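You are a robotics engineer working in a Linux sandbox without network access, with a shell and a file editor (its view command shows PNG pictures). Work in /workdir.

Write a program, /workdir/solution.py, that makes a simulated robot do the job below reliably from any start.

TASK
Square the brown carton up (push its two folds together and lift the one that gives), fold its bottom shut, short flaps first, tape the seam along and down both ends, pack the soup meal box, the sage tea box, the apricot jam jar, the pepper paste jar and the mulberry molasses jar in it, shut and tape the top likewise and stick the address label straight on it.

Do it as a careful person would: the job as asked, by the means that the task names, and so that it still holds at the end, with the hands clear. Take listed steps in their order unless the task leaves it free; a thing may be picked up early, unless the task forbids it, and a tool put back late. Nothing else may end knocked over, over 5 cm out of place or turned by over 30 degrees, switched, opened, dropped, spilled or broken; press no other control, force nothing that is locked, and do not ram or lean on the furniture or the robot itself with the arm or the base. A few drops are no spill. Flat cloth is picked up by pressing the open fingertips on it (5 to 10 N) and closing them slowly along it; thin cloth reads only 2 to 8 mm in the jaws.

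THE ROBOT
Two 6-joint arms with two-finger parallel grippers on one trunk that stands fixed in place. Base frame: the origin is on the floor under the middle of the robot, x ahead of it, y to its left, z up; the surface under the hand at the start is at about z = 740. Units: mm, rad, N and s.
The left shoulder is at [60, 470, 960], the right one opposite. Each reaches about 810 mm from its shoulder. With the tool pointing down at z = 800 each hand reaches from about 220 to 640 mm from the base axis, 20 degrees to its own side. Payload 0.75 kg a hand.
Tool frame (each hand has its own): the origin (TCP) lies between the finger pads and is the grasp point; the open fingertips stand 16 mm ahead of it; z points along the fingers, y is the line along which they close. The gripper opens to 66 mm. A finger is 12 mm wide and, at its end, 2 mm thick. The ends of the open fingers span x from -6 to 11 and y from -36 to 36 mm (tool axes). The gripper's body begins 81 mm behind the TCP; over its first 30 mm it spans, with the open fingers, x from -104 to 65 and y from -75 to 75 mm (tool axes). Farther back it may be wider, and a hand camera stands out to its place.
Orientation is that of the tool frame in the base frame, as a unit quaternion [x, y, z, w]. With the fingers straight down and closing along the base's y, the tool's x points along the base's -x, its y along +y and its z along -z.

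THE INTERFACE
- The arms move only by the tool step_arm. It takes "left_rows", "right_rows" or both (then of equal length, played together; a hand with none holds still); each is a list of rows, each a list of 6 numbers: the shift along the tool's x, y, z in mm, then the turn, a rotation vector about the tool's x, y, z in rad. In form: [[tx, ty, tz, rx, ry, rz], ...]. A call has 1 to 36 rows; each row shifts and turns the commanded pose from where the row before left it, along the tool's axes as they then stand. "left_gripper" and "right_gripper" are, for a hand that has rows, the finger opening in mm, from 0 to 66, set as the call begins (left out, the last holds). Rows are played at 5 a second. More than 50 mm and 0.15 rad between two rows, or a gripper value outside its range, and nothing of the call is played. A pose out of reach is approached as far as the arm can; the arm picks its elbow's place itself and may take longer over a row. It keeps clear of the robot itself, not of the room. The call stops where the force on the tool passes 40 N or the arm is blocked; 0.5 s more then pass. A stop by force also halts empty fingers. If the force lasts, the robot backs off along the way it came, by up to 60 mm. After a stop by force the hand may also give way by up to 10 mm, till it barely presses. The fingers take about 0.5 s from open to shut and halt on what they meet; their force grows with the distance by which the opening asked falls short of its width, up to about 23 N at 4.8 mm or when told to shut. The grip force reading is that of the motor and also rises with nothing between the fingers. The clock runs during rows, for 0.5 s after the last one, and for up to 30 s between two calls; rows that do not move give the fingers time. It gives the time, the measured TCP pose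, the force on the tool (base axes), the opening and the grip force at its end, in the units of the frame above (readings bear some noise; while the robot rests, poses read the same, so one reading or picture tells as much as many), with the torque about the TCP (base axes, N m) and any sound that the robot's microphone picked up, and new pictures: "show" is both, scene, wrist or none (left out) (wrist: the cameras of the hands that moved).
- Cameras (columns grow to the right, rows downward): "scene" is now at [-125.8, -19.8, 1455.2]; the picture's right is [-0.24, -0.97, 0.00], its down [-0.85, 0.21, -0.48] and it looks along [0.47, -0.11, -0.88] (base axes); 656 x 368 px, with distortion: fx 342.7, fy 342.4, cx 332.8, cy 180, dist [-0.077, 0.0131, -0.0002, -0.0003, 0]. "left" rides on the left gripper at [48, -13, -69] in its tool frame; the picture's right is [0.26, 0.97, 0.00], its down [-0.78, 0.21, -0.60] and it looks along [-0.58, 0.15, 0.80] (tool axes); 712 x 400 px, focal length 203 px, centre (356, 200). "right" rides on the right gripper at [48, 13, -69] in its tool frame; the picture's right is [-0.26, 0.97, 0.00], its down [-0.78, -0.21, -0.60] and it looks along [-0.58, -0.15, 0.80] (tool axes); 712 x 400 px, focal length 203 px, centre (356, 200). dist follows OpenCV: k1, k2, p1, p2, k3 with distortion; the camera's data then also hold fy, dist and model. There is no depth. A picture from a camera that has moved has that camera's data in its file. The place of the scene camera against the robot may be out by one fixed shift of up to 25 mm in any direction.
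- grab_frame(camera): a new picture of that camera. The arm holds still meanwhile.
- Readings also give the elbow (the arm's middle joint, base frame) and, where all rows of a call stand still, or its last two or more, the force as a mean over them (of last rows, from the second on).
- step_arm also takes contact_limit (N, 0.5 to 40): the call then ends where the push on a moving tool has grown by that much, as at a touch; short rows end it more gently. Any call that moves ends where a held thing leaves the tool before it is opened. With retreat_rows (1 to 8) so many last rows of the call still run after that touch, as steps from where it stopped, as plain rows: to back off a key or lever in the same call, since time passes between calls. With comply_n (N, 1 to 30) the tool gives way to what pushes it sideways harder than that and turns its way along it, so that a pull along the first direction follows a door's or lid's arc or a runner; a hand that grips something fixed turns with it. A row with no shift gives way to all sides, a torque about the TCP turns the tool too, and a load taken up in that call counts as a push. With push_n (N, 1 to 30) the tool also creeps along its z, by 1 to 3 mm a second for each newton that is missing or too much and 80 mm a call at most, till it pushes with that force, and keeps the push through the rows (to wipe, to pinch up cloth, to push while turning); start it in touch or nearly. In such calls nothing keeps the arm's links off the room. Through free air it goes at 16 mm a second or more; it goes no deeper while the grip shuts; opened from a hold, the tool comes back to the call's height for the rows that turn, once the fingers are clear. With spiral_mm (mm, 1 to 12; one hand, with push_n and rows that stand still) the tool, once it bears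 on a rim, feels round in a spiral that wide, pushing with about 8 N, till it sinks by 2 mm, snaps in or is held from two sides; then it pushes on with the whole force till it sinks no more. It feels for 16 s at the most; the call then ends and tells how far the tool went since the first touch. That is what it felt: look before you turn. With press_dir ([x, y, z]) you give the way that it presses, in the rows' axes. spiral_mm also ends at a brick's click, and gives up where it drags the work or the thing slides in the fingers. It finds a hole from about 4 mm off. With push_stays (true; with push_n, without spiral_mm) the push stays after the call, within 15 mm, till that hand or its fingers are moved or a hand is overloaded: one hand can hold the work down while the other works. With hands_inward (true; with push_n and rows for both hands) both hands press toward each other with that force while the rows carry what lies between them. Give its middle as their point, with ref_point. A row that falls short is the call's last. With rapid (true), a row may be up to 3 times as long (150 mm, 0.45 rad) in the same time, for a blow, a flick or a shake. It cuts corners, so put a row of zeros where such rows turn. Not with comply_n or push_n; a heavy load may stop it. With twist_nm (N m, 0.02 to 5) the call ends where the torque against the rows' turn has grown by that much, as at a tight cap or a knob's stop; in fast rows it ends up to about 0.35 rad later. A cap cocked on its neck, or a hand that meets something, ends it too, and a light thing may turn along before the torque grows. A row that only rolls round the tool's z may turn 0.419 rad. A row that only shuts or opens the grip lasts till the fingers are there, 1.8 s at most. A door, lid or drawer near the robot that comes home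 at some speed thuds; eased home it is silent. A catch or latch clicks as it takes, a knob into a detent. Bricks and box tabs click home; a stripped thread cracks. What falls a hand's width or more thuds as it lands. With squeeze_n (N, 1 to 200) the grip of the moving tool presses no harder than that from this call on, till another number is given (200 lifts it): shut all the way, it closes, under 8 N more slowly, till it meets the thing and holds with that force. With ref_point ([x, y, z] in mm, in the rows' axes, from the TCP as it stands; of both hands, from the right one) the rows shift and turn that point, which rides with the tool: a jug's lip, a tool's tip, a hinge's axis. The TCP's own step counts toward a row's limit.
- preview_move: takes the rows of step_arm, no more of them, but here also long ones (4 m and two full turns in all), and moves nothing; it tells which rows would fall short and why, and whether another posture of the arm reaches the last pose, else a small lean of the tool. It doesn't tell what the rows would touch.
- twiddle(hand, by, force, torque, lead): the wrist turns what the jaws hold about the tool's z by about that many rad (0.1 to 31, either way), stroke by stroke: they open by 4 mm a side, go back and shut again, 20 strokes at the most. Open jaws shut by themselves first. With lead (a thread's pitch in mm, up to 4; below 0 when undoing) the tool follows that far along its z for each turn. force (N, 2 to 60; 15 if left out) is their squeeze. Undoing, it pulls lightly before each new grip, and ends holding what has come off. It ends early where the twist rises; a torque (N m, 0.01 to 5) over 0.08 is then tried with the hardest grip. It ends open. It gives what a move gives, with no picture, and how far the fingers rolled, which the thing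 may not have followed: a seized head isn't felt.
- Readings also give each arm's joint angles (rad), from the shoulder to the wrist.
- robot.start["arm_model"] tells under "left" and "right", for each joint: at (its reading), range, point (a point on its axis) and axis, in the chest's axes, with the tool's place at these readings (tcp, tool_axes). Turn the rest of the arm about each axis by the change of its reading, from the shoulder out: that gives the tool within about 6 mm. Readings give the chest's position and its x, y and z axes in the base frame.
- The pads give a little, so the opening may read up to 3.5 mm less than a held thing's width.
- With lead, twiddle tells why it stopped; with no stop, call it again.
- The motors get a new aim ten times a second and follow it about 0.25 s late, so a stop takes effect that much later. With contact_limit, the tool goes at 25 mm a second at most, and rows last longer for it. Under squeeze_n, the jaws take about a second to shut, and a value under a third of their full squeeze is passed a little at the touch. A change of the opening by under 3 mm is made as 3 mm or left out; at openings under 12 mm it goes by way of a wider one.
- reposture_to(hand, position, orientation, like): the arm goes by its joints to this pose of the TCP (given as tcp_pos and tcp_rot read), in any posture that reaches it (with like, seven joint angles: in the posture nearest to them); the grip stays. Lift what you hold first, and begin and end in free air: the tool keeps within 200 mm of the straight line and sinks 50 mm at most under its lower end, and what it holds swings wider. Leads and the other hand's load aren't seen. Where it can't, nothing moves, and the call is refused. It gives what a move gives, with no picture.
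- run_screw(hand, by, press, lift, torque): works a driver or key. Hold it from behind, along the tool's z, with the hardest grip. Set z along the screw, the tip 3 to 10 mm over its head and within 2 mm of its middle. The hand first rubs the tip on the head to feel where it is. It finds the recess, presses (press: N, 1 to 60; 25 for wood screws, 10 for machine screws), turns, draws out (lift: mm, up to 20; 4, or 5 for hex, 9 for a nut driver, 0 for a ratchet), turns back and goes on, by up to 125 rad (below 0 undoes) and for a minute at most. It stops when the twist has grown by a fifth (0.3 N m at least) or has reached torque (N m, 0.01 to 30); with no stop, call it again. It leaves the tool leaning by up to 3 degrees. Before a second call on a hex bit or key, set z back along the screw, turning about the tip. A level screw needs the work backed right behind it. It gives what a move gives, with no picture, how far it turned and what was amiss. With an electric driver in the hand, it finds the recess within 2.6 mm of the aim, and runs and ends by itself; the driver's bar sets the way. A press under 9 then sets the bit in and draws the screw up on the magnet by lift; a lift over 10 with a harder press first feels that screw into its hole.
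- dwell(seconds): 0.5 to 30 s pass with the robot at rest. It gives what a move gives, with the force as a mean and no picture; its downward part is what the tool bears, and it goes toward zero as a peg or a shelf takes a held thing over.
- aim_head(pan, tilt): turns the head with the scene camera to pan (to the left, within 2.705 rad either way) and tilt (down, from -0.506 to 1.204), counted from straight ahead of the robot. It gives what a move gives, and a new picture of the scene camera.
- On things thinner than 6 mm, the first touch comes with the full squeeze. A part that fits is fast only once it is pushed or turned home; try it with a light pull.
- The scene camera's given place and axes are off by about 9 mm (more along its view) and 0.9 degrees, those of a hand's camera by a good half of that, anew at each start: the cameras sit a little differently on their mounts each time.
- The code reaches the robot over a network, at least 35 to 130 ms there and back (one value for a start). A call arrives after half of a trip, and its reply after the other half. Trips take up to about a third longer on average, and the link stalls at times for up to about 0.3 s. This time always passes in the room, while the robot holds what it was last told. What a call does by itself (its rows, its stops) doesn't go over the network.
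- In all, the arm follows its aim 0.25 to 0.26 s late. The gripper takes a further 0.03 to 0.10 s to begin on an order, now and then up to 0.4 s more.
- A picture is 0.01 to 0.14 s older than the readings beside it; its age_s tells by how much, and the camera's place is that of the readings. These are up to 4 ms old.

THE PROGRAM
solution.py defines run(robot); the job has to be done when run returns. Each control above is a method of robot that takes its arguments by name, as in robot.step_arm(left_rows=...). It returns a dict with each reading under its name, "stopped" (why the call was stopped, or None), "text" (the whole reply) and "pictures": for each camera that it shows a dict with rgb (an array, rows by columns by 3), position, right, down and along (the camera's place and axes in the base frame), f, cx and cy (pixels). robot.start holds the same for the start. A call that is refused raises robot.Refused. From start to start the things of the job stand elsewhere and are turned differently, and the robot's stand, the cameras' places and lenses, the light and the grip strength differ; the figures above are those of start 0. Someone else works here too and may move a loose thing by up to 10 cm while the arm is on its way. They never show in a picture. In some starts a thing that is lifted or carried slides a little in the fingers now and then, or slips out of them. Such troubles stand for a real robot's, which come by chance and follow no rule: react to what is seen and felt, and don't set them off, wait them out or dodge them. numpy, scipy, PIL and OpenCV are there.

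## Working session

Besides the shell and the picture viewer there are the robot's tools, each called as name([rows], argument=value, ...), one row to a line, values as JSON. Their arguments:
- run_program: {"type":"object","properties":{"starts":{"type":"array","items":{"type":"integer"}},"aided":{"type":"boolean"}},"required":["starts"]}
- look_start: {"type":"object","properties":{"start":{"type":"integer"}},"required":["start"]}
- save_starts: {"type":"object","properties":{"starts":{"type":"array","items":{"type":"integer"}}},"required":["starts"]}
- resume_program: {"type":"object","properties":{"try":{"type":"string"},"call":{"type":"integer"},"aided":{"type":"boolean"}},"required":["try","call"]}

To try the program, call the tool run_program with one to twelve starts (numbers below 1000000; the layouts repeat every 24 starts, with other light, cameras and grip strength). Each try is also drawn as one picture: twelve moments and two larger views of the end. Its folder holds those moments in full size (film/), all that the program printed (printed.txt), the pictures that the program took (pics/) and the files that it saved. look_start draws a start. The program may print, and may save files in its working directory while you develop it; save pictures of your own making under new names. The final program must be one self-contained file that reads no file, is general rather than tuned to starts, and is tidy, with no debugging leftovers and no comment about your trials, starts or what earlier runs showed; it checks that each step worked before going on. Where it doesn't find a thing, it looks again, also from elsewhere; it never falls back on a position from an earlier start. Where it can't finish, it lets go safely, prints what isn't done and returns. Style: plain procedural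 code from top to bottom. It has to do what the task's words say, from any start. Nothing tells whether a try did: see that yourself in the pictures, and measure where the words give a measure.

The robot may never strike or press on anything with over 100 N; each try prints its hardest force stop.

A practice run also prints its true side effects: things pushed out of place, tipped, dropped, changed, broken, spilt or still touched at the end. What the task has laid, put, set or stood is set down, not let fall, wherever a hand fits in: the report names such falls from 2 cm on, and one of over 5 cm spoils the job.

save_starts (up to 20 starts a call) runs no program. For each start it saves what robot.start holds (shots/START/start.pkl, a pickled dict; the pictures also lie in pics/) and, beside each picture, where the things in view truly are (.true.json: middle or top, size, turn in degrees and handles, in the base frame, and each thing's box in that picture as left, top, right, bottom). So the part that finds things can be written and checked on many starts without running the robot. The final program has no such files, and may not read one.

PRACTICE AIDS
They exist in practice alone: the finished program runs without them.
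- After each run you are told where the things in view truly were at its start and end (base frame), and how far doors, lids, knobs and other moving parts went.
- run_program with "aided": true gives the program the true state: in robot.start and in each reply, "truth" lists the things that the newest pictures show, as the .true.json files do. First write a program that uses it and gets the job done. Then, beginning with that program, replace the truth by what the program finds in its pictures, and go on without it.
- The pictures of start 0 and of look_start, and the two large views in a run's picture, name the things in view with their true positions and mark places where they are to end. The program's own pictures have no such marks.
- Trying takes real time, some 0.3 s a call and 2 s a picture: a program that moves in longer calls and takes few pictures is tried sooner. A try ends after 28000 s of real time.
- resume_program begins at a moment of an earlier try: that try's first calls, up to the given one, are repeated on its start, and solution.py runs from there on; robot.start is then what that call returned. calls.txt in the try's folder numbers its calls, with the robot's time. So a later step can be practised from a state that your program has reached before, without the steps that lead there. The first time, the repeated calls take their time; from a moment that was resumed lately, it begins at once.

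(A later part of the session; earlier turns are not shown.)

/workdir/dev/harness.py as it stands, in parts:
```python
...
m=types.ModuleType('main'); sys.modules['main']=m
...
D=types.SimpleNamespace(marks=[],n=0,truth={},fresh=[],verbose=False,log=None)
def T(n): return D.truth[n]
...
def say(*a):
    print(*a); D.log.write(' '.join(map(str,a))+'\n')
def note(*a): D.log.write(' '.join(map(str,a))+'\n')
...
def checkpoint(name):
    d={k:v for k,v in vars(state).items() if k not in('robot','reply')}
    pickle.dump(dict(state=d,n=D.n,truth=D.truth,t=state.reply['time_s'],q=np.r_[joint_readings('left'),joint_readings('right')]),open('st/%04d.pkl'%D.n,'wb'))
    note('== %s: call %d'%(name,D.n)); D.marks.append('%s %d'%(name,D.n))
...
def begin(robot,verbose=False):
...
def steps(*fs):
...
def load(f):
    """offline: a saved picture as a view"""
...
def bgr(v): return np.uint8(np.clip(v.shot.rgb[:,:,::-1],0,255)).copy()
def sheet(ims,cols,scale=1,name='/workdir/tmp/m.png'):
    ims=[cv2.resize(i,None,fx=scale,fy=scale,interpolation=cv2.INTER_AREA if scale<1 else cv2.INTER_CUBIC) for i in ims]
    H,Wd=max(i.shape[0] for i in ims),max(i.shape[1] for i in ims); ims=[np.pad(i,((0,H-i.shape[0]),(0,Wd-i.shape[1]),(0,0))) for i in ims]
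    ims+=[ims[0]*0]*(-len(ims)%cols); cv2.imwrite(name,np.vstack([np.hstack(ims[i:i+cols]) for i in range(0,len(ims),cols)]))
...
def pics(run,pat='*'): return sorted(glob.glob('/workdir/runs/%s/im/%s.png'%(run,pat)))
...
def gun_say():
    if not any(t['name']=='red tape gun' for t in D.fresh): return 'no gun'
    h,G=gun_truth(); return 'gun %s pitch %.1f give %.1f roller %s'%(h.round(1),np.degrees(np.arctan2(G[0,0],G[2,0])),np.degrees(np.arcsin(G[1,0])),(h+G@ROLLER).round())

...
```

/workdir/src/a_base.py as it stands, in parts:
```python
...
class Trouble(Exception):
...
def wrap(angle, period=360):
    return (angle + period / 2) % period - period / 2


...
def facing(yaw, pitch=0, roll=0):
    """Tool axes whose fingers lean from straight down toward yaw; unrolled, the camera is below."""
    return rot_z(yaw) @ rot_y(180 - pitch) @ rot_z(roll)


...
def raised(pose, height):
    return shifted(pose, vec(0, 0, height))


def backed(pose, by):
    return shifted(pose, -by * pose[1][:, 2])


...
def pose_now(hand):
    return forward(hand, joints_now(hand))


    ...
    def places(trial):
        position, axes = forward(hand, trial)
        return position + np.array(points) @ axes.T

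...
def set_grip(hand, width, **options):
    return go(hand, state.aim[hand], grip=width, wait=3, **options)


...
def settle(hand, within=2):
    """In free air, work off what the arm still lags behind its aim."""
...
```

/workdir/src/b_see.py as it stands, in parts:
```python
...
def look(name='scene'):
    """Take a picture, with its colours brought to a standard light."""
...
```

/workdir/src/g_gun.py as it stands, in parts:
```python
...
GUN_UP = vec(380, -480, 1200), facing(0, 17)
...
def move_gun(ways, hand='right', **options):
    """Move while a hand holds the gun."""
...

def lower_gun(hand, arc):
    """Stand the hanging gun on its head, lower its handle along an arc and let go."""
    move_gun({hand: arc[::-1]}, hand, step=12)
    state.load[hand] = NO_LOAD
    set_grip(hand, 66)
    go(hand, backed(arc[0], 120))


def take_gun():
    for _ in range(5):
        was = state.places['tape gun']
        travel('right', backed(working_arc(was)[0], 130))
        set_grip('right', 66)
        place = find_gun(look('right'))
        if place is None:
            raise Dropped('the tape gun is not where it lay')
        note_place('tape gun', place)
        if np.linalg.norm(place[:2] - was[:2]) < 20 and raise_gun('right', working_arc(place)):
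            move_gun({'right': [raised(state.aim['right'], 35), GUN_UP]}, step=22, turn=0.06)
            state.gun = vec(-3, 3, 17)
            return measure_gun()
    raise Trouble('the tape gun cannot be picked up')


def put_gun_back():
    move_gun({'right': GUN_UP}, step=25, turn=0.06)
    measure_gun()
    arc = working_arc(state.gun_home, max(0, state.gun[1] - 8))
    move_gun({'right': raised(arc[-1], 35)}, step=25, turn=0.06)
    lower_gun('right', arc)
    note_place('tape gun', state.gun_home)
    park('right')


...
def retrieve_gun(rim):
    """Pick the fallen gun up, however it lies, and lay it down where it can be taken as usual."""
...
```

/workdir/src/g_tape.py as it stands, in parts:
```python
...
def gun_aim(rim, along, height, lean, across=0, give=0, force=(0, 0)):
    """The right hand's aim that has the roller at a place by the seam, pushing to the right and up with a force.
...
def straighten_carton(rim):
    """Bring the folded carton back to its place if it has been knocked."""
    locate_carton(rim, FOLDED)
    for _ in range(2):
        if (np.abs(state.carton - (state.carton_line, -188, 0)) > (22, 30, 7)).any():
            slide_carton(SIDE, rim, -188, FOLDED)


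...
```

```bash
cd /workdir; cat dev/harness.py; cat lg; cat tmp/v.py; cat tmp/whole.py
```

```text
"""development only: loads src/*.py as one module, logs, checkpoints"""
import sys,glob,os,pickle,json,types,time,traceback,re
import numpy as np, cv2
np.set_printoptions(precision=1,suppress=True,linewidth=220)
def build():
    s=''.join(open(f).read() for f in sorted(glob.glob('/workdir/src/*.py')))
    return re.sub(r'(?m)^ *note\(.*\n','',s.replace('; peek()',''))
m=types.ModuleType('main'); sys.modules['main']=m
for f in sorted(glob.glob('/workdir/src/*.py')): exec(compile(open(f).read(),f,'exec'),m.__dict__)
from main import *
D=types.SimpleNamespace(marks=[],n=0,truth={},fresh=[],verbose=False,log=None)
def T(n): return D.truth[n]
def C(n): return vec(*D.truth[n]['centre'])
def tsum():
    out=[]
    for t in D.fresh:
        n=t['name'].replace('brown carton','C')
        if 'moves' in t:
            if abs(t['now'])>1.5: out.append(n[2:].replace('bottom flap','B').replace('top flap','T').replace(' ','').replace('wall','W').replace('front','f').replace('back','b').replace('left','l').replace('right','r')+'%d'%t['now'])
        elif n=='C': out.append('C%s y%d t%d'%([int(x) for x in t['centre']],t['yaw'],t['tilt']))
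    return ' '.join(sorted(out))
def say(*a):
    print(*a); D.log.write(' '.join(map(str,a))+'\n')
def note(*a): D.log.write(' '.join(map(str,a))+'\n')
class Proxy:
    def __init__(s,r): s.r=r; s.start=r.start; s.Refused=r.Refused
    def __getattr__(s,name):
        def f(**k):
            who=[x.name for x in traceback.extract_stack()[:-1] if '/src/' in x.filename and x.name not in('call','move','go','<lambda>')]
            D.n+=1
            try: r=getattr(s.r,name)(**k)
            except s.r.Refused as e: D.n-=1; note('#%d REFUSED'%D.n,who,str(e)[:200]); raise
            if r.get('truth') is not None and r.get('pictures'):
                D.fresh=r['truth']; D.truth.update({t['name']:t for t in r['truth']})
            rd=r if 'time_s' in r else state.reply
            for c,p in (r.get('pictures') or {}).items():
                cv2.imwrite(f'im/{D.n:03d}{c[0]}.png',p['rgb'][:,:,::-1])
                pickle.dump(dict(data={a:b for a,b in p.items() if a!='rgb'},read={a:b for a,b in rd.items() if a not in('pictures','truth','arm_model')},truth=r.get('truth'),known=dict(D.truth),errors=state.errors,things=state.things,gains=state.gains),open(f'im/{D.n:03d}{c[0]}.pkl','wb'))
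            line='#%d %s'%(D.n,'.'.join(who[-2:]) or name)
            for h in SIDE:
                if h+'_rows' in k or k.get('hand')==h:
                    p=forward(h,np.delete(rd[h+'_joint angles'],2)+state.errors[h][:6])[0]
                    line+=' %s%s F%s w%.0f'%(h[0],p.round().astype(int),np.round(rd[h+'_ft_force']).astype(int),rd[h+'_gripper_width'])
            line+=''.join(' '+l for l in r['text'].split('\n') if l.startswith('heard'))
            if r.get('stopped'): line+=' STOP '+str(r['stopped'])[:70]
            if r.get('pictures'): line+=' '+tsum()
            odd=r.get('stopped') and 'as much as was asked' not in r['text']
            (say if odd or (D.verbose and name!='dwell') else note)(line)
            return r
        return f
def checkpoint(name):
    d={k:v for k,v in vars(state).items() if k not in('robot','reply')}
    pickle.dump(dict(state=d,n=D.n,truth=D.truth,t=state.reply['time_s'],q=np.r_[joint_readings('left'),joint_readings('right')]),open('st/%04d.pkl'%D.n,'wb'))
    note('== %s: call %d'%(name,D.n)); D.marks.append('%s %d'%(name,D.n))
def START(robot): return os.path.basename(os.getcwd()).split('_')[-1]
def begin(robot,verbose=False):
    os.makedirs('im',exist_ok=True); os.makedirs('st',exist_ok=True); D.log=open('log.txt','w',buffering=1); D.verbose=verbose
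    m.start_up(Proxy(robot)); D.n=0
    D.truth={t['name']:t for t in robot.start.get('truth') or []}
    if robot.start['time_s']>0:
        q=np.r_[joint_readings('left'),joint_readings('right')]
        for f in sorted(glob.glob('/workdir/runs/*/st/*.pkl'),reverse=True):
            if int(f.split('/')[3][:3])<79: continue
            s=pickle.load(open(f,'rb'))
            if abs(s['t']-robot.start['time_s'])<4 and ('_'+START(robot)+'/') in f and np.abs(s['q']-q).max()<0.06 and s.get('start',START(robot))==START(robot):
                vars(state).update(s['state']); D.n=s['n']; D.truth=s['truth']
                L=[l.split() for l in open(f.split('/st/')[0]+'/calls.txt') if l[0].isdigit()]
                D.n=int(min(L,key=lambda l:abs(float(l[1])-robot.start['time_s'])+0.001*abs(int(l[0])-s['n']))[0]); return
        raise SystemExit('no checkpoint %s %s %s'%(robot.start['time_s'],q.round(2).tolist(),os.getcwd()))
def steps(*fs):
    for f in fs:
        f,*a=f if isinstance(f,tuple) else (f,)
        t=time.process_time()
        try: f(*a)
        except Exception as e:
            say('FAILED',f.__name__,repr(e),[(x.name,x.lineno) for x in traceback.extract_tb(e.__traceback__)][1:]); checkpoint('failed'); look(); return False
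        checkpoint(f.__name__)
    return True
def away():
    state.robot.r.aim_head(pan=2.6,tilt=-0.4)
def load(f):
    """offline: a saved picture as a view"""
    d=pickle.load(open(f[:-4]+'.pkl','rb')); name={'s':'scene','l':'left','r':'right'}[f[-5]]
    class R:
        def grab_frame(s,camera): return dict(d['read'],pictures={name:dict(d['data'],rgb=cv2.imread(f)[:,:,::-1])})
        def dwell(s,**k): return d['read']
    state.sounds=''; state.robot=R(); state.reply=d['read']; state.errors=d['errors']; state.things=d['things']; D.truth=d['known']; D.fresh=d['truth'] or []
    if d.get('gains'): state.gains=dict(d['gains'])
    elif getattr(D,'dir',None)!=os.path.dirname(f): state.gains={}
    D.dir=os.path.dirname(f)
    return look(name)
def bgr(v): return np.uint8(np.clip(v.shot.rgb[:,:,::-1],0,255)).copy()
def sheet(ims,cols,scale=1,name='/workdir/tmp/m.png'):
    ims=[cv2.resize(i,None,fx=scale,fy=scale,interpolation=cv2.INTER_AREA if scale<1 else cv2.INTER_CUBIC) for i in ims]
    H,Wd=max(i.shape[0] for i in ims),max(i.shape[1] for i in ims); ims=[np.pad(i,((0,H-i.shape[0]),(0,Wd-i.shape[1]),(0,0))) for i in ims]
    ims+=[ims[0]*0]*(-len(ims)%cols); cv2.imwrite(name,np.vstack([np.hstack(ims[i:i+cols]) for i in range(0,len(ims),cols)]))
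def dots(im,v,P,col=(0,255,255),s=1):
    for u in project(v,np.reshape(P,(-1,3)))*s:
        if 0<=u[0]<im.shape[1] and 0<=u[1]<im.shape[0]: im[int(u[1]),int(u[0])]=col
def pics(run,pat='*'): return sorted(glob.glob('/workdir/runs/%s/im/%s.png'%(run,pat)))
def terr():
    """errors of the noted places against the truth"""
    out=[]
    for n,p in state.places.items():
        k={'flat carton':'brown carton','tape gun':'red tape gun','label':'address label'}.get(n,n)
        if k not in D.truth: continue
        t=T(k); c=vec(*(t['handles'][0] if 'gun' in k else t['centre'])); e=p[:2]-c[:2]
        a=wrap(p[2]-t['yaw']-(90 if n in('flat carton','label') else 0),180)
        out.append('%s(%.0f,%.0f%s)'%(n[:4],*e,'' if 'jar' in n else ',%.0f'%a))
    return ' '.join(out)

_move=m.move
def _logged(ways,*a,**k):
    r=_move(ways,*a,**k)
    note('      lag',*[(pose_now(h)[0]-state.aim[h][0]).round().astype(int) for h in ways])
    if getattr(D,'trace',None): D.trace(ways)
    return r
m.move=move=_logged

def cerr():
    """the noted carton place against the truth"""
    F={t['name'][13:]:t for t in D.fresh if t['name'].startswith('brown carton ')}
    if 'inside' in F and D.truth['brown carton'] in D.fresh:
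        t=D.truth['brown carton']; c=vec(*(F['inside']['top'] if t['tilt']>45 else t['centre']))
        return 'cerr %s'%np.round([*(state.carton[:2]-c[:2]),wrap(state.carton[2]-t['yaw']-90,180)],1)
    return 'cerr ?'
_locate=m.locate_carton
def _loc(*a,**k):
    r=_locate(*a,**k); note('      carton',state.carton.round(),'skew %.0f'%r[0],r[1].round(),cerr()); return r
m.locate_carton=locate_carton=_loc

def gun_truth():
    """gun frame at the handle's middle, in the tool, from the truth"""
    t=T('red tape gun'); p,R=pose_now('right')
    hc=R.T@(vec(*t['handles'][0])-p); d=unit(R.T@(vec(*t['centre'])-vec(*t['handles'][0])))
    y=vec(0,1,0); z=unit(np.cross(d,y)); n=np.cross(z,d); a=np.arctan2(17,90.7)
    x=d*np.cos(a)-n*np.sin(a); G=np.column_stack([x,np.cross(z,x),z])
    return hc,G
def gun_say():
    if not any(t['name']=='red tape gun' for t in D.fresh): return 'no gun'
    h,G=gun_truth(); return 'gun %s pitch %.1f give %.1f roller %s'%(h.round(1),np.degrees(np.arctan2(G[0,0],G[2,0])),np.degrees(np.arcsin(G[1,0])),(h+G@ROLLER).round())

def true_carton():
    F={t['name'][13:]:t for t in D.truth.values() if t['name'].startswith('brown carton ')}
    t=T('brown carton'); yaw=wrap(t['yaw']+90,180); c=vec(*t['centre'][:2],0)
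    return vec(*(c+np.sign(state.carton[0]-c[0])*rot_z(yaw)@vec(77,0,0))[:2],yaw)
def gun_trace(rim,both=False):
    def f(ways):
        if len(ways)<2: return
        heard=[l for l in state.reply['text'].split('\n') if l.startswith('heard')]; w=opening('right'); rp=state.reply
        look(); fr=D.fresh
        out='#%d %s'%(D.n,' '.join(heard)[7:])
        if any(t['name']=='red tape gun' for t in D.fresh):
            c=true_carton(); h,G=gun_truth(); p,R=pose_now('right'); Z=rot_z(c[2]); o=Z.T@(p+R@(h+G@ROLLER)-vec(*c[:2],rim)); a=(Z.T@R@G)[:,0]
            gs=gun_seat(*state.gun); e=Z.T@(p+R@(gs[0]+gs[1]@ROLLER)-vec(*state.carton[:2],rim)); e[0]-=state.seam_ahead
            out+=' u%.0f z%.0f x%.0f (thinks %.0f) lean%.0f tilt%.0f give%.0f pitch%.0f'%(-o[1],o[2],o[0],e[0],np.degrees(np.arctan2(a[1],-a[2])),np.degrees(np.arcsin(a[0])),-np.degrees(np.arcsin(G[1,0])),np.degrees(np.arctan2(G[0,0],G[2,0])))
        say(out,' '.join(x for x in tsum().split() if x[:2] in('bB','bT')))
        if both: look('right')
    D.trace=f

m.note=note
m.peek=lambda: look() if D.truth and getattr(D,'peek',True) else None
def FROM(name='get_ready',to=None):
    J=[tuple(j[1:]) for j in m.JOB]; names=[f[0].__name__+''.join('_%s'%str(a)[:4] for a in f[1:2]) for f in J]
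    return J[names.index(name):names.index(to)+1 if to else None]
#!/bin/bash
# lg run [from-mark [to-mark]]: part of a run's log, lags joined to their lines
f=$(ls -d /workdir/runs/$1*|head -1)/log.txt
if [ -z "$2" ]; then cat $f; else sed -n "/== $2/,/== ${3:-zzzz}/p" $f; fi | sed -z 's/\n      lag/ lag/g; s/  */ /g; s/\[ /[/g; s/STOP stopped in row/STOP/g; s/ (\(left\|right\) hand): the force on the tool changed by as[a-z ]*/ touch /g; s/\n#[0-9]* [a-z_.<>]*look C/ => C/g' | grep -v "look$\|travel.swing\|set_grip\|settle" | sed 's/^\(#[0-9]*\) [a-z_]*\./\1 /' | sed "s/ [blr]W[0-9]*//g" | cut -c1-${W:-190}
import sys; sys.path.insert(0,'/workdir/dev')
from harness import *
# v.py run cols scale x0 x1 y0 y1 n n n
a=sys.argv; cols,sc=int(a[2]),float(a[3]); x0,x1,y0,y1=map(int,a[4:8]); ims=[]
for n in a[8:]:
    k=int(n.rstrip('slr')); f=min(pics(a[1]+'*','*'+('s' if n.isdigit() else n[-1])),key=lambda f:abs(int(os.path.basename(f)[:-5])-k)); n=os.path.basename(f)[:-4]; im=cv2.imread(f)
    im=im[y0:y1,x0:x1].copy() if f[-5]=='s' else cv2.resize(im,(x1-x0,y1-y0),interpolation=cv2.INTER_AREA)
    cv2.putText(im,n,(2,10),0,0.35,(255,255,255)); ims.append(im)
sheet(ims,cols,sc)
import sys; sys.path.insert(0,'/workdir/dev')
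from harness import *
def run(robot):
    begin(robot); steps(*FROM()); say(*D.marks)
```

```bash
cd /workdir; ls runs/155*/film; grep -n "^25[0-4]" runs/155*/calls.txt | cut -c1-250; python3 tmp/v.py 155 2 1.4 200 656 0 368 254 237
```

```text
00_390s.png
01_390s.png
02_390s.png
03_412s.png
04_427s.png
05_428s.png
06_428s.png
07_452s.png
08_483s.png
09_494s.png
10_494s.png
11_494s.png
250:250 475.3 s step_arm
251:251 483.0 s step_arm
252:252 488.6 s step_arm
253:253 494.0 s step_arm
254:254 494.0 s grab_frame
```

View /workdir/tmp/m.png

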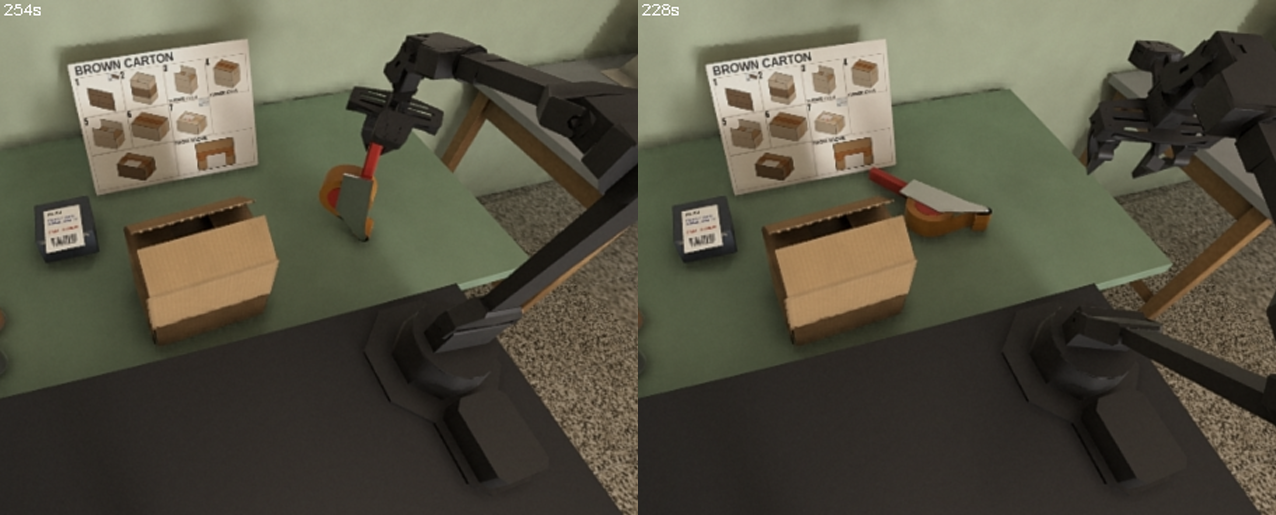

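View /workdir/runs/155_start49/film.png

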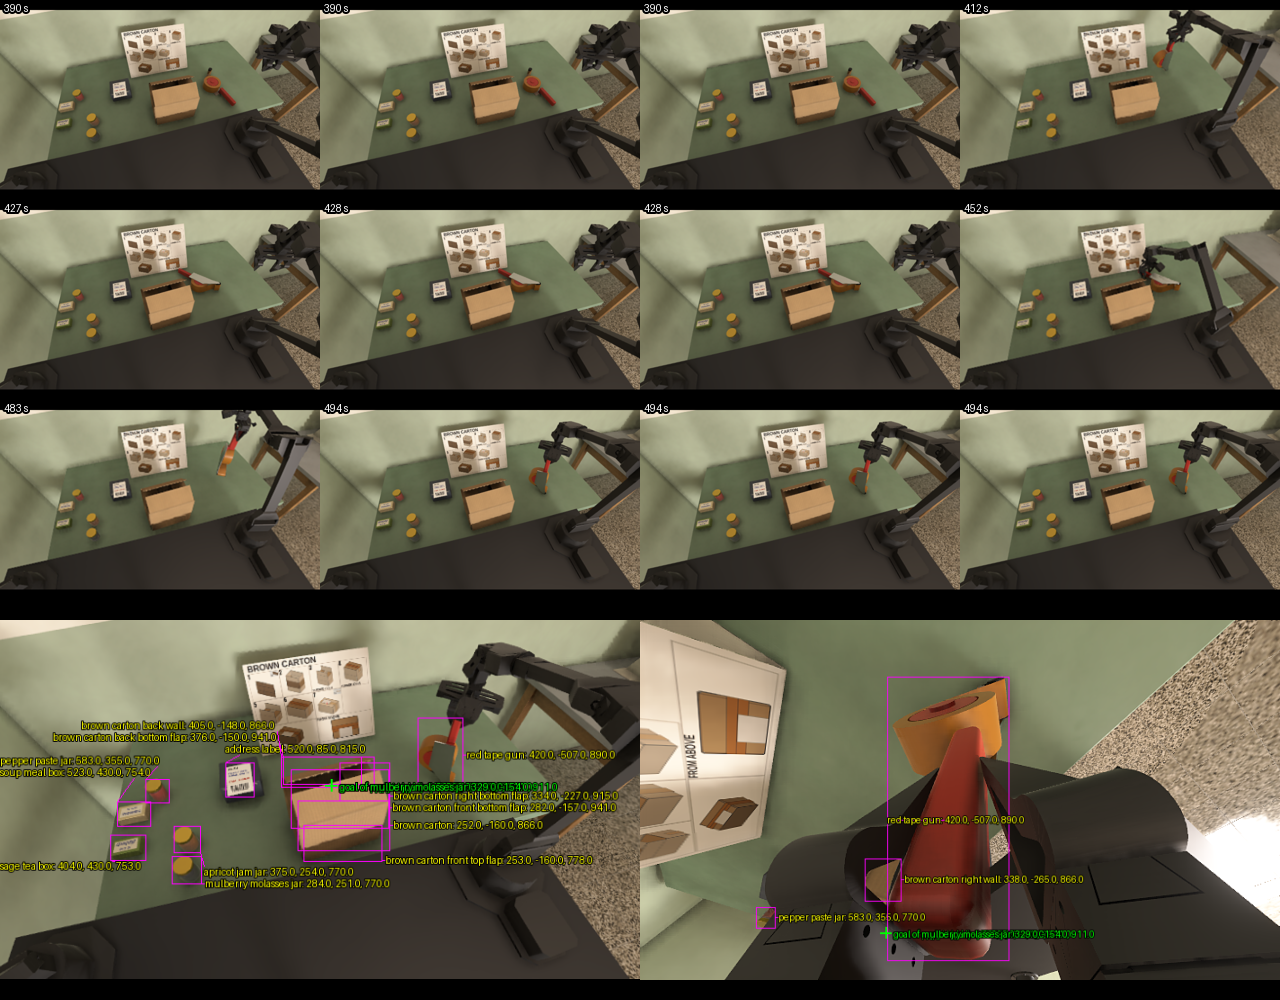

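```bash
cd /workdir; python3 - <<'E'
import re
p='src/g_gun.py'; s=open(p).read()
a=s.index('def lower_gun'); b=s.index('def take_gun')
s=s[:a]+'''def lower_gun(hand, arc):
    """Stand the hanging gun on its head, lower its handle along an arc and let go."""
    move_gun({hand: raised(arc[-1], 45)}, hand, step=25, turn=0.06)
    settle(hand)
    move_gun({hand: raised(arc[-1], 35)}, hand, step=4)
    go(hand, raised(arc[-1], -40), step=4, contact_limit=7)
    longer = pose_now(hand)[0][2] - arc[-1][0][2]
    note('      longer %.0f' % longer)
    move_gun({hand: [raised(pose, longer * (pose[0][2] - arc[0][0][2]) / 235) for pose in arc[::-1]]}, hand, step=12, squeeze_n=12)
    state.load[hand] = NO_LOAD
    set_grip(hand, 66, squeeze_n=200)
    go(hand, backed(arc[0], 120))


'''+s[b:]
s=s.replace("""    move_gun({'right': raised(arc[-1], 35)}, step=25, turn=0.06)
    lower_gun""","""    lower_gun""")
open(p,'w').write(s)
E
cat > solution.py <<'E'
import sys; sys.path.insert(0,'/workdir/dev')
from harness import *
R=BOTTOM_RIM
def gs():
    t=T('red tape gun'); return 'gun truly %s yaw %d tilt %d'%(vec(*t['handles'][0]),t['yaw'],t['tilt'])
_l=m.locate_fallen_gun
def l():
    r=_l(); say('  seen',r[0].round(),round(wrap(r[1])),round(r[2]),r[3],gs()); return r
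m.locate_fallen_gun=l
def drop(pose):
    take_gun(); go('right',pose(),step=22,turn=0.06); state.load['right']=NO_LOAD; set_grip('right',66); say('dropped at',D.n); checkpoint('dropped'); retrieve_gun(R); straighten_carton(R); say(state.carton)
def show(): look(); say(gs(), state.gun_home)
def run(robot):
    begin(robot); state.gun_home=state.places['tape gun']; state.carton_line=345
    steps(take_gun,put_gun_back,show,(drop,lambda:GUN_UP),(drop,lambda:gun_aim(R,170,0,50)),(drop,lambda:(vec(500,-500,1100),facing(10,22))),(drop,lambda:gun_aim(R,200,80,25)),take_gun,put_gun_back,show); say(*D.marks)
E
grep -n "gun_home" src/*.py
```

```text
src/c_survey.py:161:    state.gun_home = state.places['tape gun']
src/g_gun.py:96:    arc = working_arc(state.gun_home, max(0, state.gun[1] - 8))
src/g_gun.py:98:    note_place('tape gun', state.gun_home)
```

resume_program(try="153_start49", call=207, aided=true)

```text
start 49: the program ran to its end; ended at 694 s after 158 calls; force stops 1, the hardest at 40 N; side effects: pc gun is still touched; picture: runs/156_start49/film.png
truly, at the start (base frame, mm): brown carton middle [395.0, -125.0, 742.0], turned -90.0 degrees; soup meal box middle [389.0, 46.0, 754.0], turned 100.0 degrees; brown carton inside top [350.0, -125.0, 818.0], turned -90.0 degrees; sage tea box middle [405.0, 160.0, 753.0], turned -90.0 degrees; apricot jam jar middle [375.0, 254.0, 770.0], turned 74.0 degrees; pepper paste jar middle [564.0, -27.0, 770.0], turned -94.0 degrees; mulberry molasses jar middle [284.0, 251.0, 770.0], turned -175.0 degrees; address label middle [520.0, 85.0, 815.0], turned -90.0 degrees; brown carton left bottom flap middle [310.0, -90.0, 748.0], turned to 0.0 degrees (shut 90.0, open 0.0); brown carton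 front bottom flap middle [306.0, -125.0, 742.0], turned to 0.0 degrees (shut 90.0, open 0.0); brown carton left wall middle [395.0, -90.0, 748.0], turned to 2.0 degrees (shut 90.0, open 0.0); label feeder middle [546.0, 85.0, 777.0], turned -90.0 degrees; brown carton back bottom flap middle [306.0, -275.0, 751.0], turned to 0.0 degrees (shut 90.0, open 0.0); brown carton back wall middle [395.0, -275.0, 751.0], turned to 178.0 degrees (shut 90.0, open 0.0); brown carton left top flap middle [480.0, -90.0, 748.0], turned to 0.0 degrees (shut 90.0, open 0.0); brown carton front top flap middle [484.0, -125.0, 742.0], turned to 0.0 degrees (shut 90.0, open 0.0)
truly, at the end (base frame, mm): brown carton middle [239.0, -124.0, 866.0], turned -78.0 degrees; soup meal box middle [523.0, 430.0, 754.0], turned 0.0 degrees; brown carton inside top [314.0, -107.0, 911.0], turned -78.0 degrees; sage tea box middle [404.0, 430.0, 753.0], turned 180.0 degrees; apricot jam jar middle [375.0, 254.0, 770.0], turned 74.0 degrees; pepper paste jar middle [583.0, 355.0, 770.0], turned 147.0 degrees; mulberry molasses jar middle [284.0, 251.0, 770.0], turned -175.0 degrees; address label middle [520.0, 85.0, 815.0], turned -90.0 degrees; red tape gun middle [313.0, -501.0, 792.0], turned -170.0 degrees; brown carton right top flap middle [337.0, -217.0, 782.0], turned to -0.1 degrees (shut 90.0, open 0.0); brown carton right wall middle [337.0, -217.0, 866.0], turned to 89.9 degrees (shut 90.0, open 0.0); brown carton right bottom flap middle [329.0, -180.0, 915.0], turned to 87.1 degrees (shut 90.0, open 0.0); brown carton front top flap middle [239.0, -124.0, 778.0], turned to 0.9 degrees (shut 90.0, open 0.0); brown carton back wall middle [389.0, -91.0, 866.0], turned to 90.1 degrees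 (shut 90.0, open 0.0); brown carton front bottom flap middle [268.0, -117.0, 941.0], turned to 51.6 degrees (shut 90.0, open 0.0); brown carton back bottom flap middle [359.0, -98.0, 941.0], turned to 51.6 degrees (shut 90.0, open 0.0)
truly, parts that move: brown carton left bottom flap turns from 90 (shut) to 0 (open) degrees: 0 at the start, 0 to 88.3 on the way, 87.1 at the end; brown carton front bottom flap turns from 90 (shut) to 0 (open) degrees: 0 at the start, 0 to 52.6 on the way, 51.6 at the end; brown carton left wall turns from 90 (shut) to 0 (open) degrees: 2 at the start, 2 to 89.9 on the way, 89.9 at the end; brown carton back bottom flap turns from 90 (shut) to 0 (open) degrees: 0 at the start, 0 to 52.6 on the way, 51.6 at the end; brown carton back wall turns from 90 (shut) to 0 (open) degrees: 178 at the start, 90.1 to 178 on the way, 90.1 at the end; brown carton left top flap turns from 90 (shut) to 0 (open) degrees: 0 at the start, 0 to 0.1 on the way, 0.1 at the end; brown carton front top flap turns from 90 (shut) to 0 (open) degrees: 0 at the start, -0.1 to 0.9 on the way, 0.9 at the end; brown carton right wall turns from 90 (shut) to 0 (open) degrees: 88.3 at the start, 88.3 to 89.9 on the way, 89.9 at the end
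gun truly [ 328. -542.  769.] yaw 10 tilt 0 [ 331.5 -541.5   11. ]
dropped at 247
  seen [ 517. -252.  758.] -127 -12 False gun truly [ 520. -251.  761.] yaw -124 tilt 176
  seen [ 292. -524.  769.] -4 0 True gun truly [ 289. -520.  769.] yaw -4 tilt 0
[ 327.9 -186.7    0.9]
dropped at 329
  seen [ 546. -136.  761.] -98 -5 False gun truly [ 549. -130.  761.] yaw -98 tilt 176
#364 lower_gun.move_gun r[ 357 -513  810] F[  6   0 -10] w24 STOP stopped in row 3 (right hand): the force on the tool passed its limit 
FAILED drop Trouble('the tape gun has run into something') [('drop', 11), ('retrieve_gun', 197), ('lower_gun', 71), ('move_gun', 25)]
take_gun 220 put_gun_back 231 show 232 dropped 247 drop 314 dropped 329 failed 364
```

```bash
cd /workdir; ./lg 156 | sed -n 8,200p | cut -c1-150 | grep -v "locate_\|fallen"
```

```text
#219 look => C[273, -191, 866] y-90 t90 bB52 fB52 rB88
 gun [-0.4 0.6 14.4 -0.5 0. 0. ] 0.42
== take_gun: call 220
#221 move_gun r[378 -481 1200] F[0 -1 -8] w22 lag [-2 -1 0]
#222 look => C[273, -191, 866] y-90 t90 bB52 fB52 rB88
 gun [-1.4 0.9 14.8 -0.1 0. 0. ] 0.55
#224 move_gun r[591 -492 1051] F[-11 2 -7] w22 lag [1 0 0]
#225 move_gun r[590 -493 1035] F[3 -1 -2] w22 lag [0 -1 -7]
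#226 lower_gun r[590 -492 986] F[-4 1 -2] w22 STOP 16 touch [0 0 0]
 longer -20
#227 move_gun r[341 -541 796] F[2 0 1] w22
#228 move_gun r[339 -541 769] F[-6 -1 13] w22 lag [-1 -1 -3]
#230 lower_gun r[308 -545 882] F[0 0 -4] w66 lag [-1 1 -5]
== put_gun_back: call 231 => C[273, -191, 866] y-90 t90 bB52 fB52 rB88
gun truly [328. -542. 769.] yaw 10 tilt 0 [331.5 -541.5 11. ]
== show: call 232
#235 look => C[273, -191, 866] y-90 t90 bB52 fB52 lB88 rB88
#237 raise_gun r[326 -542 811] F[2 -1 2] w66 lag [0 1 1]
#238 raise_gun r[336 -542 772] F[-3 1 3] w66 lag [0 -1 0]
#239 raise_gun r[338 -541 772] F[-1 1 2] w22 lag [2 0 0]
#240 move_gun r[567 -499 1006] F[-8 0 -6] w22
#241 move_gun r[586 -493 1004] F[-10 0 -7] w22 lag [-2 1 -2]
#243 move_gun r[380 -481 1199] F[0 -1 -8] w22 lag [0 -1 -1]
#244 look => C[273, -191, 866] y-90 t90 bB52 fB52 rB88
 gun [-1.6 0.3 14.2 -0.4 0. 0. ] 0.50
#246 step_arm r[379 -480 1200] F[0 -2 -8] w22 lag [-1 0 0]
dropped at 247
== dropped: call 247
 share 0.85
 carton [319. -139. 8.] skew 1 [53. 88. 50. 88.] cerr ? => C[245, -149, 866] y-83 t90 bB52 fB52 rB87
#255 look => C[245, -149, 866] y-83 t90 bB52 fB52 lB87 rB87
#258 look => C[245, -149, 866] y-83 t90 rB87
#261 look => C[245, -149, 866] y-83 t90 bB52 fB52 lB87 rB87
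#265 look => C[245, -149, 866] y-83 t90 bB52 fB52 lB87 rB87
 seen [517. -252. 758.] -127 -12 False gun truly [520. -251. 761.] yaw -124 tilt 176
#269 raise_gun r[511 -257 803] F[0 1 3] w66 lag [-1 1 1]
#270 raise_gun r[511 -257 761] F[-1 0 3] w66 lag [-2 1 -1]
#271 raise_gun r[511 -258 761] F[0 -1 3] w23 lag [-2 0 -1]
#272 move_gun r[375 -440 1048] F[7 2 -1] w22
#273 move_gun r[362 -460 1049] F[6 1 -2] w22 lag [-1 -2 1]
#275 move_gun r[563 -521 1045] F[-12 1 -9] w22 lag [0 -1 -1]
#276 move_gun r[563 -521 1050] F[-12 1 -9] w22 lag [-1 -1 -1]
#277 move_gun r[563 -521 1040] F[16 -2 0] w22 lag [-1 -1 -1]
#278 lower_gun r[565 -522 993] F[2 1 2] w22 STOP 17 touch [0 0 0]
 longer -13
#279 move_gun r[308 -522 791] F[1 1 1] w23
#280 move_gun r[307 -523 765] F[0 0 13] w23 lag [-1 -3 -7]
#282 lower_gun r[309 -522 882] F[0 0 -4] w66 lag [1 -2 -10]
#284 retrieve_gun r[310 -523 928] F[0 0 -4] w66 lag [1 -2 -10]
 share 0.91
 carton [320. -140. 8.] skew 1 [54. 88. 50. 88.] cerr [-2.2 -0.7 1.2] => C[245, -149, 866] y-83 t90 bB52 fB52 rB87
#291 look => C[245, -149, 866] y-83 t90 bB52 fB52 lB87 rB87
#294 look => C[245, -149, 866] y-83 t90 rB87
#297 look => C[245, -149, 866] y-83 t90 bB52 fB52 lB87 rB87
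#301 look => C[245, -149, 866] y-83 t90 bB52 fB52 lB87 rB87
 seen [292. -524. 769.] -4 0 True gun truly [289. -520. 769.] yaw -4 tilt 0 => C[245, -149, 866] y-83 t90 bB52 fB52 rB87
 share 0.90
 carton [320. -140. 8.] skew 1 [54. 88. 50. 88.] cerr [-2.2 -0.6 1.1]
#309 slide_carton l[300 -3 874] F[-3 4 3] w66 r[339 -277 877] F[4 -2 -4] w66 lag [0 0 -3] [0 -1 0]
#310 slide_carton l[347 -57 875] F[-6 16 2] w66 r[345 -317 877] F[3 -9 -4] w66 lag [14 13 -7] [5 -10 0]
#311 slide_carton l[344 34 916] F[4 -5 -3] w66 r[345 -411 916] F[-1 1 -4] w66 lag [-1 -1 0] [0 0 0]
 share 0.93
 carton [328. -187. 1.] skew 1 [55. 88. 49. 88.] cerr [-1.1 -1.7 0.9]
[327.9 -186.7 0.9]
== drop: call 314
#317 look => C[252, -186, 866] y-90 t90 bB51 fB51 rB87
#319 raise_gun r[286 -522 811] F[0 -1 3] w66 lag [0 -1 0]
#320 raise_gun r[298 -523 772] F[-3 -1 1] w66 lag [2 -1 0]
#321 raise_gun r[298 -521 772] F[-1 0 -1] w22 lag [1 1 0]
#322 move_gun r[530 -538 1004] F[-7 1 -7] w22
#323 move_gun r[551 -538 1004] F[-6 0 -5] w22 lag [0 1 -2]
#325 move_gun r[379 -481 1201] F[0 -1 -9] w22 lag [-1 -1 1]
#326 look => C[252, -186, 866] y-90 t90 bB51 fB51 rB87
 gun [-3.7 3.9 44.3 0.6 0. 0. ] 0.55
#328 step_arm r[328 -513 1092] F[0 0 -2] w22 lag [0 0 0]
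dropped at 329
== dropped: call 329
 share 0.79
 carton [310. -107. 12.] skew 1 [52. 88. 51. 88.] cerr [-4.4 -0.3 0.4] => C[239, -124, 866] y-78 t90 fB51 rB87
#337 look => C[239, -124, 866] y-78 t90 bB51 fB51 lB87 rB87
#340 look => C[239, -124, 866] y-78 t90
#343 look => C[239, -124, 866] y-78 t90 bB51 fB51 lB87 rB87
#347 look => C[239, -124, 866] y-78 t90 bB51 fB51 lB87 rB87
 seen [546. -136. 761.] -98 -5 False gun truly [549. -130. 761.] yaw -98 tilt 176
#351 raise_gun r[543 -142 802] F[1 0 2] w66 lag [-1 1 -2]
#352 raise_gun r[543 -141 763] F[0 1 3] w66 lag [-2 2 -1]
#353 raise_gun r[542 -143 757] F[2 2 2] w22 lag [-3 1 -7]
#354 move_gun r[510 -375 1018] F[10 3 -2] w23
#355 move_gun r[507 -396 1016] F[12 2 -1] w23 lag [0 0 -2]
#357 move_gun r[560 -505 1048] F[-11 1 -7] w22
#358 move_gun r[563 -521 1045] F[-13 2 -9] w22 lag [0 -1 -1]
#359 move_gun r[563 -521 1049] F[-12 1 -8] w22 lag [0 -1 -2]
#361 move_gun r[562 -522 1041] F[16 -2 0] w22 lag [-1 -2 0]
#362 lower_gun r[564 -522 971] F[1 0 -1] w22 lag [0 -2 5]
 longer -35
#363 move_gun r[355 -515 820] F[31 11 19] w24
#364 move_gun r[357 -513 810] F[6 0 -10] w24 STOP 3 (right hand): the force on the tool passed its limit lag [0 0 0]
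FAILED drop Trouble('the tape gun has run into something') [('drop', 11), ('retrieve_gun', 197), ('lower_gun', 71), ('move_gun', 25)]
== failed: call 364 => C[239, -124, 866] y-78 t90 bB51 fB51 rB87
take_gun 220 put_gun_back 231 show 232 dropped 247 drop 314 dropped 329 failed 364
```

View /workdir/runs/156_start49/film.png

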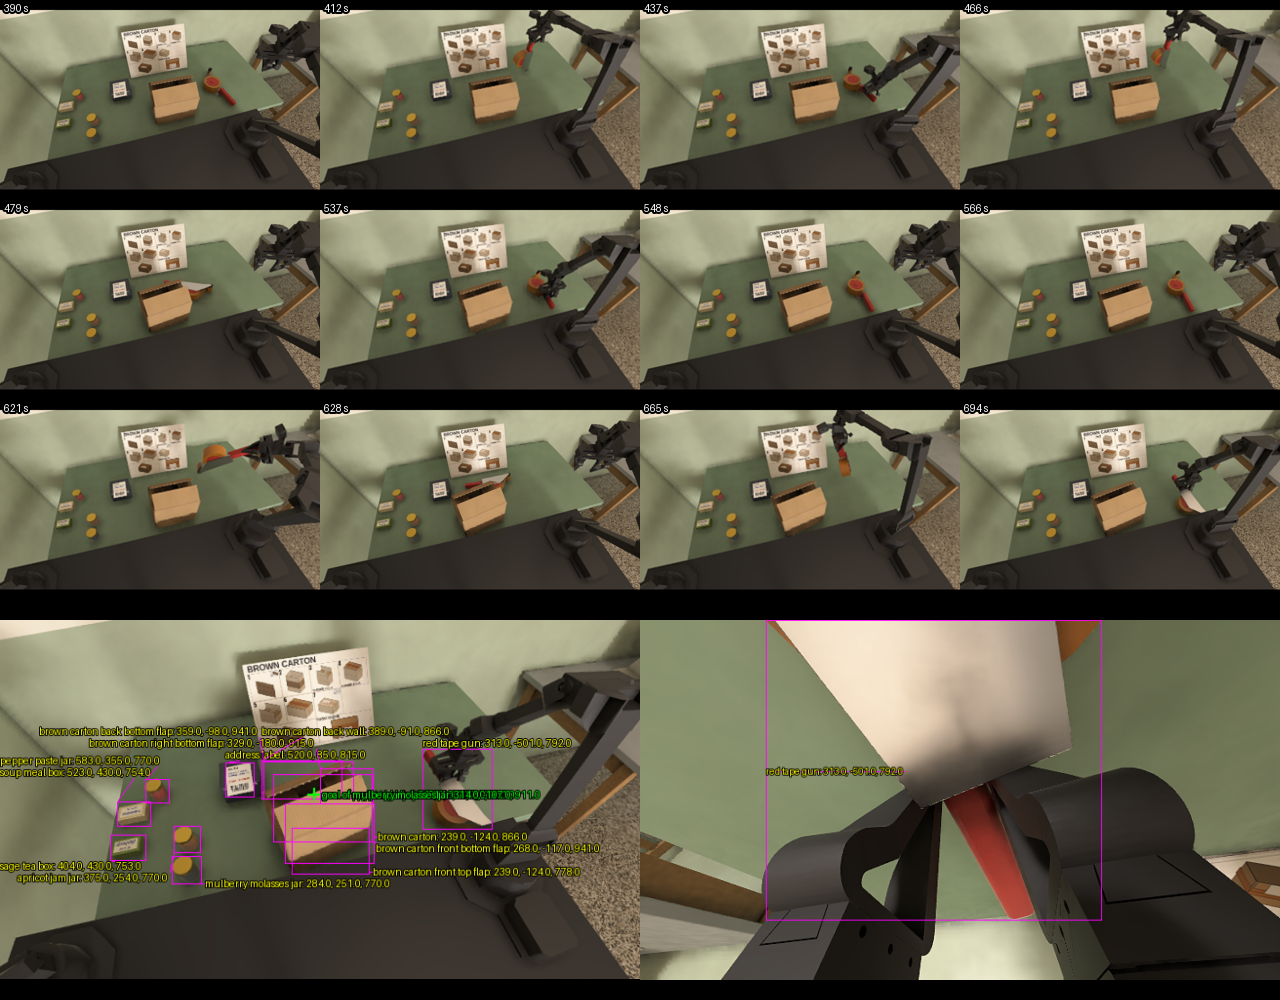

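```bash
cd /workdir; cat > tmp/q.py <<'E'
import sys; sys.path.insert(0,'/workdir/dev')
from harness import *
ims=[]
for f in pics('156*','244r')+pics('156*','326r'):
    v=load(f); print(gun_say()); ims.append(bgr(v))
sheet(ims,2,0.8)
E
python3 tmp/q.py; sed -n '/#321/,/#326/p' runs/156*/log.txt
```

```text
#321 take_gun.raise_gun r[ 298 -521  772] F[-1  0 -1] w22
      lag [1 1 0]
#322 raise_gun.move_gun r[ 530 -538 1004] F[-7  1 -7] w22
#323 raise_gun.move_gun r[ 551 -538 1004] F[-6  0 -5] w22
      lag [ 0  1 -2]
#324 raise_gun.set_grip r[ 552 -539 1005] F[-6  1 -5] w22
      lag [ 1  1 -1]
#325 take_gun.move_gun r[ 379 -481 1201] F[ 0 -1 -9] w22
      lag [-1 -1  1]
#326 measure_gun.lookTraceback (most recent call last):
  File "/workdir/tmp/q.py", line 6, in <module>
    sheet(ims,2,0.8)
    ~~~~~^^^^^^^^^^^
  File "/workdir/dev/harness.py", line 95, in sheet
    H,Wd=max(i.shape[0] for i in ims),max(i.shape[1] for i in ims); ims=[np.pad(i,((0,H-i.shape[0]),(0,Wd-i.shape[1]),(0,0))) for i in ims]
         ~~~^^^^^^^^^^^^^^^^^^^^^^^^^
ValueError: max() iterable argument is empty
```

```bash
cd /workdir; sed -i "s/'244r'/'245r'/; s/'326r'/'327r'/" tmp/q.py; ls runs/156*/im | grep "^24\|^32"; sed -i "s/pics('156\*','245r')+pics('156\*','327r')/pics('156*','24?r')+pics('156*','32?r')/" tmp/q.py; python3 tmp/q.py; sed -n '/#325/,/#329/p' runs/156*/log.txt
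```

```text
245r.pkl
245r.png
327r.pkl
327r.png
gun [-10.    3.    2.6] pitch 15.7 give -0.3 roller [ 53. -32. 226.]
gun [-9.3  3.   5.8] pitch 17.1 give -0.1 roller [ 59. -31. 227.]
#325 take_gun.move_gun r[ 379 -481 1201] F[ 0 -1 -9] w22
      lag [-1 -1  1]
#326 measure_gun.look
#327 measure_gun.look C[252, -186, 866] y-90 t90 bB51 bW90 fB51 rB87 rW89
      gun [-3.7  3.9 44.3  0.6  0.   0. ] 0.55
#328 step_arm r[ 328 -513 1092] F[ 0  0 -2] w22
      lag [0 0 0]
#329 set_grip r[ 328 -513 1093] F[ 1 -1  2] w66 heard: thud
```

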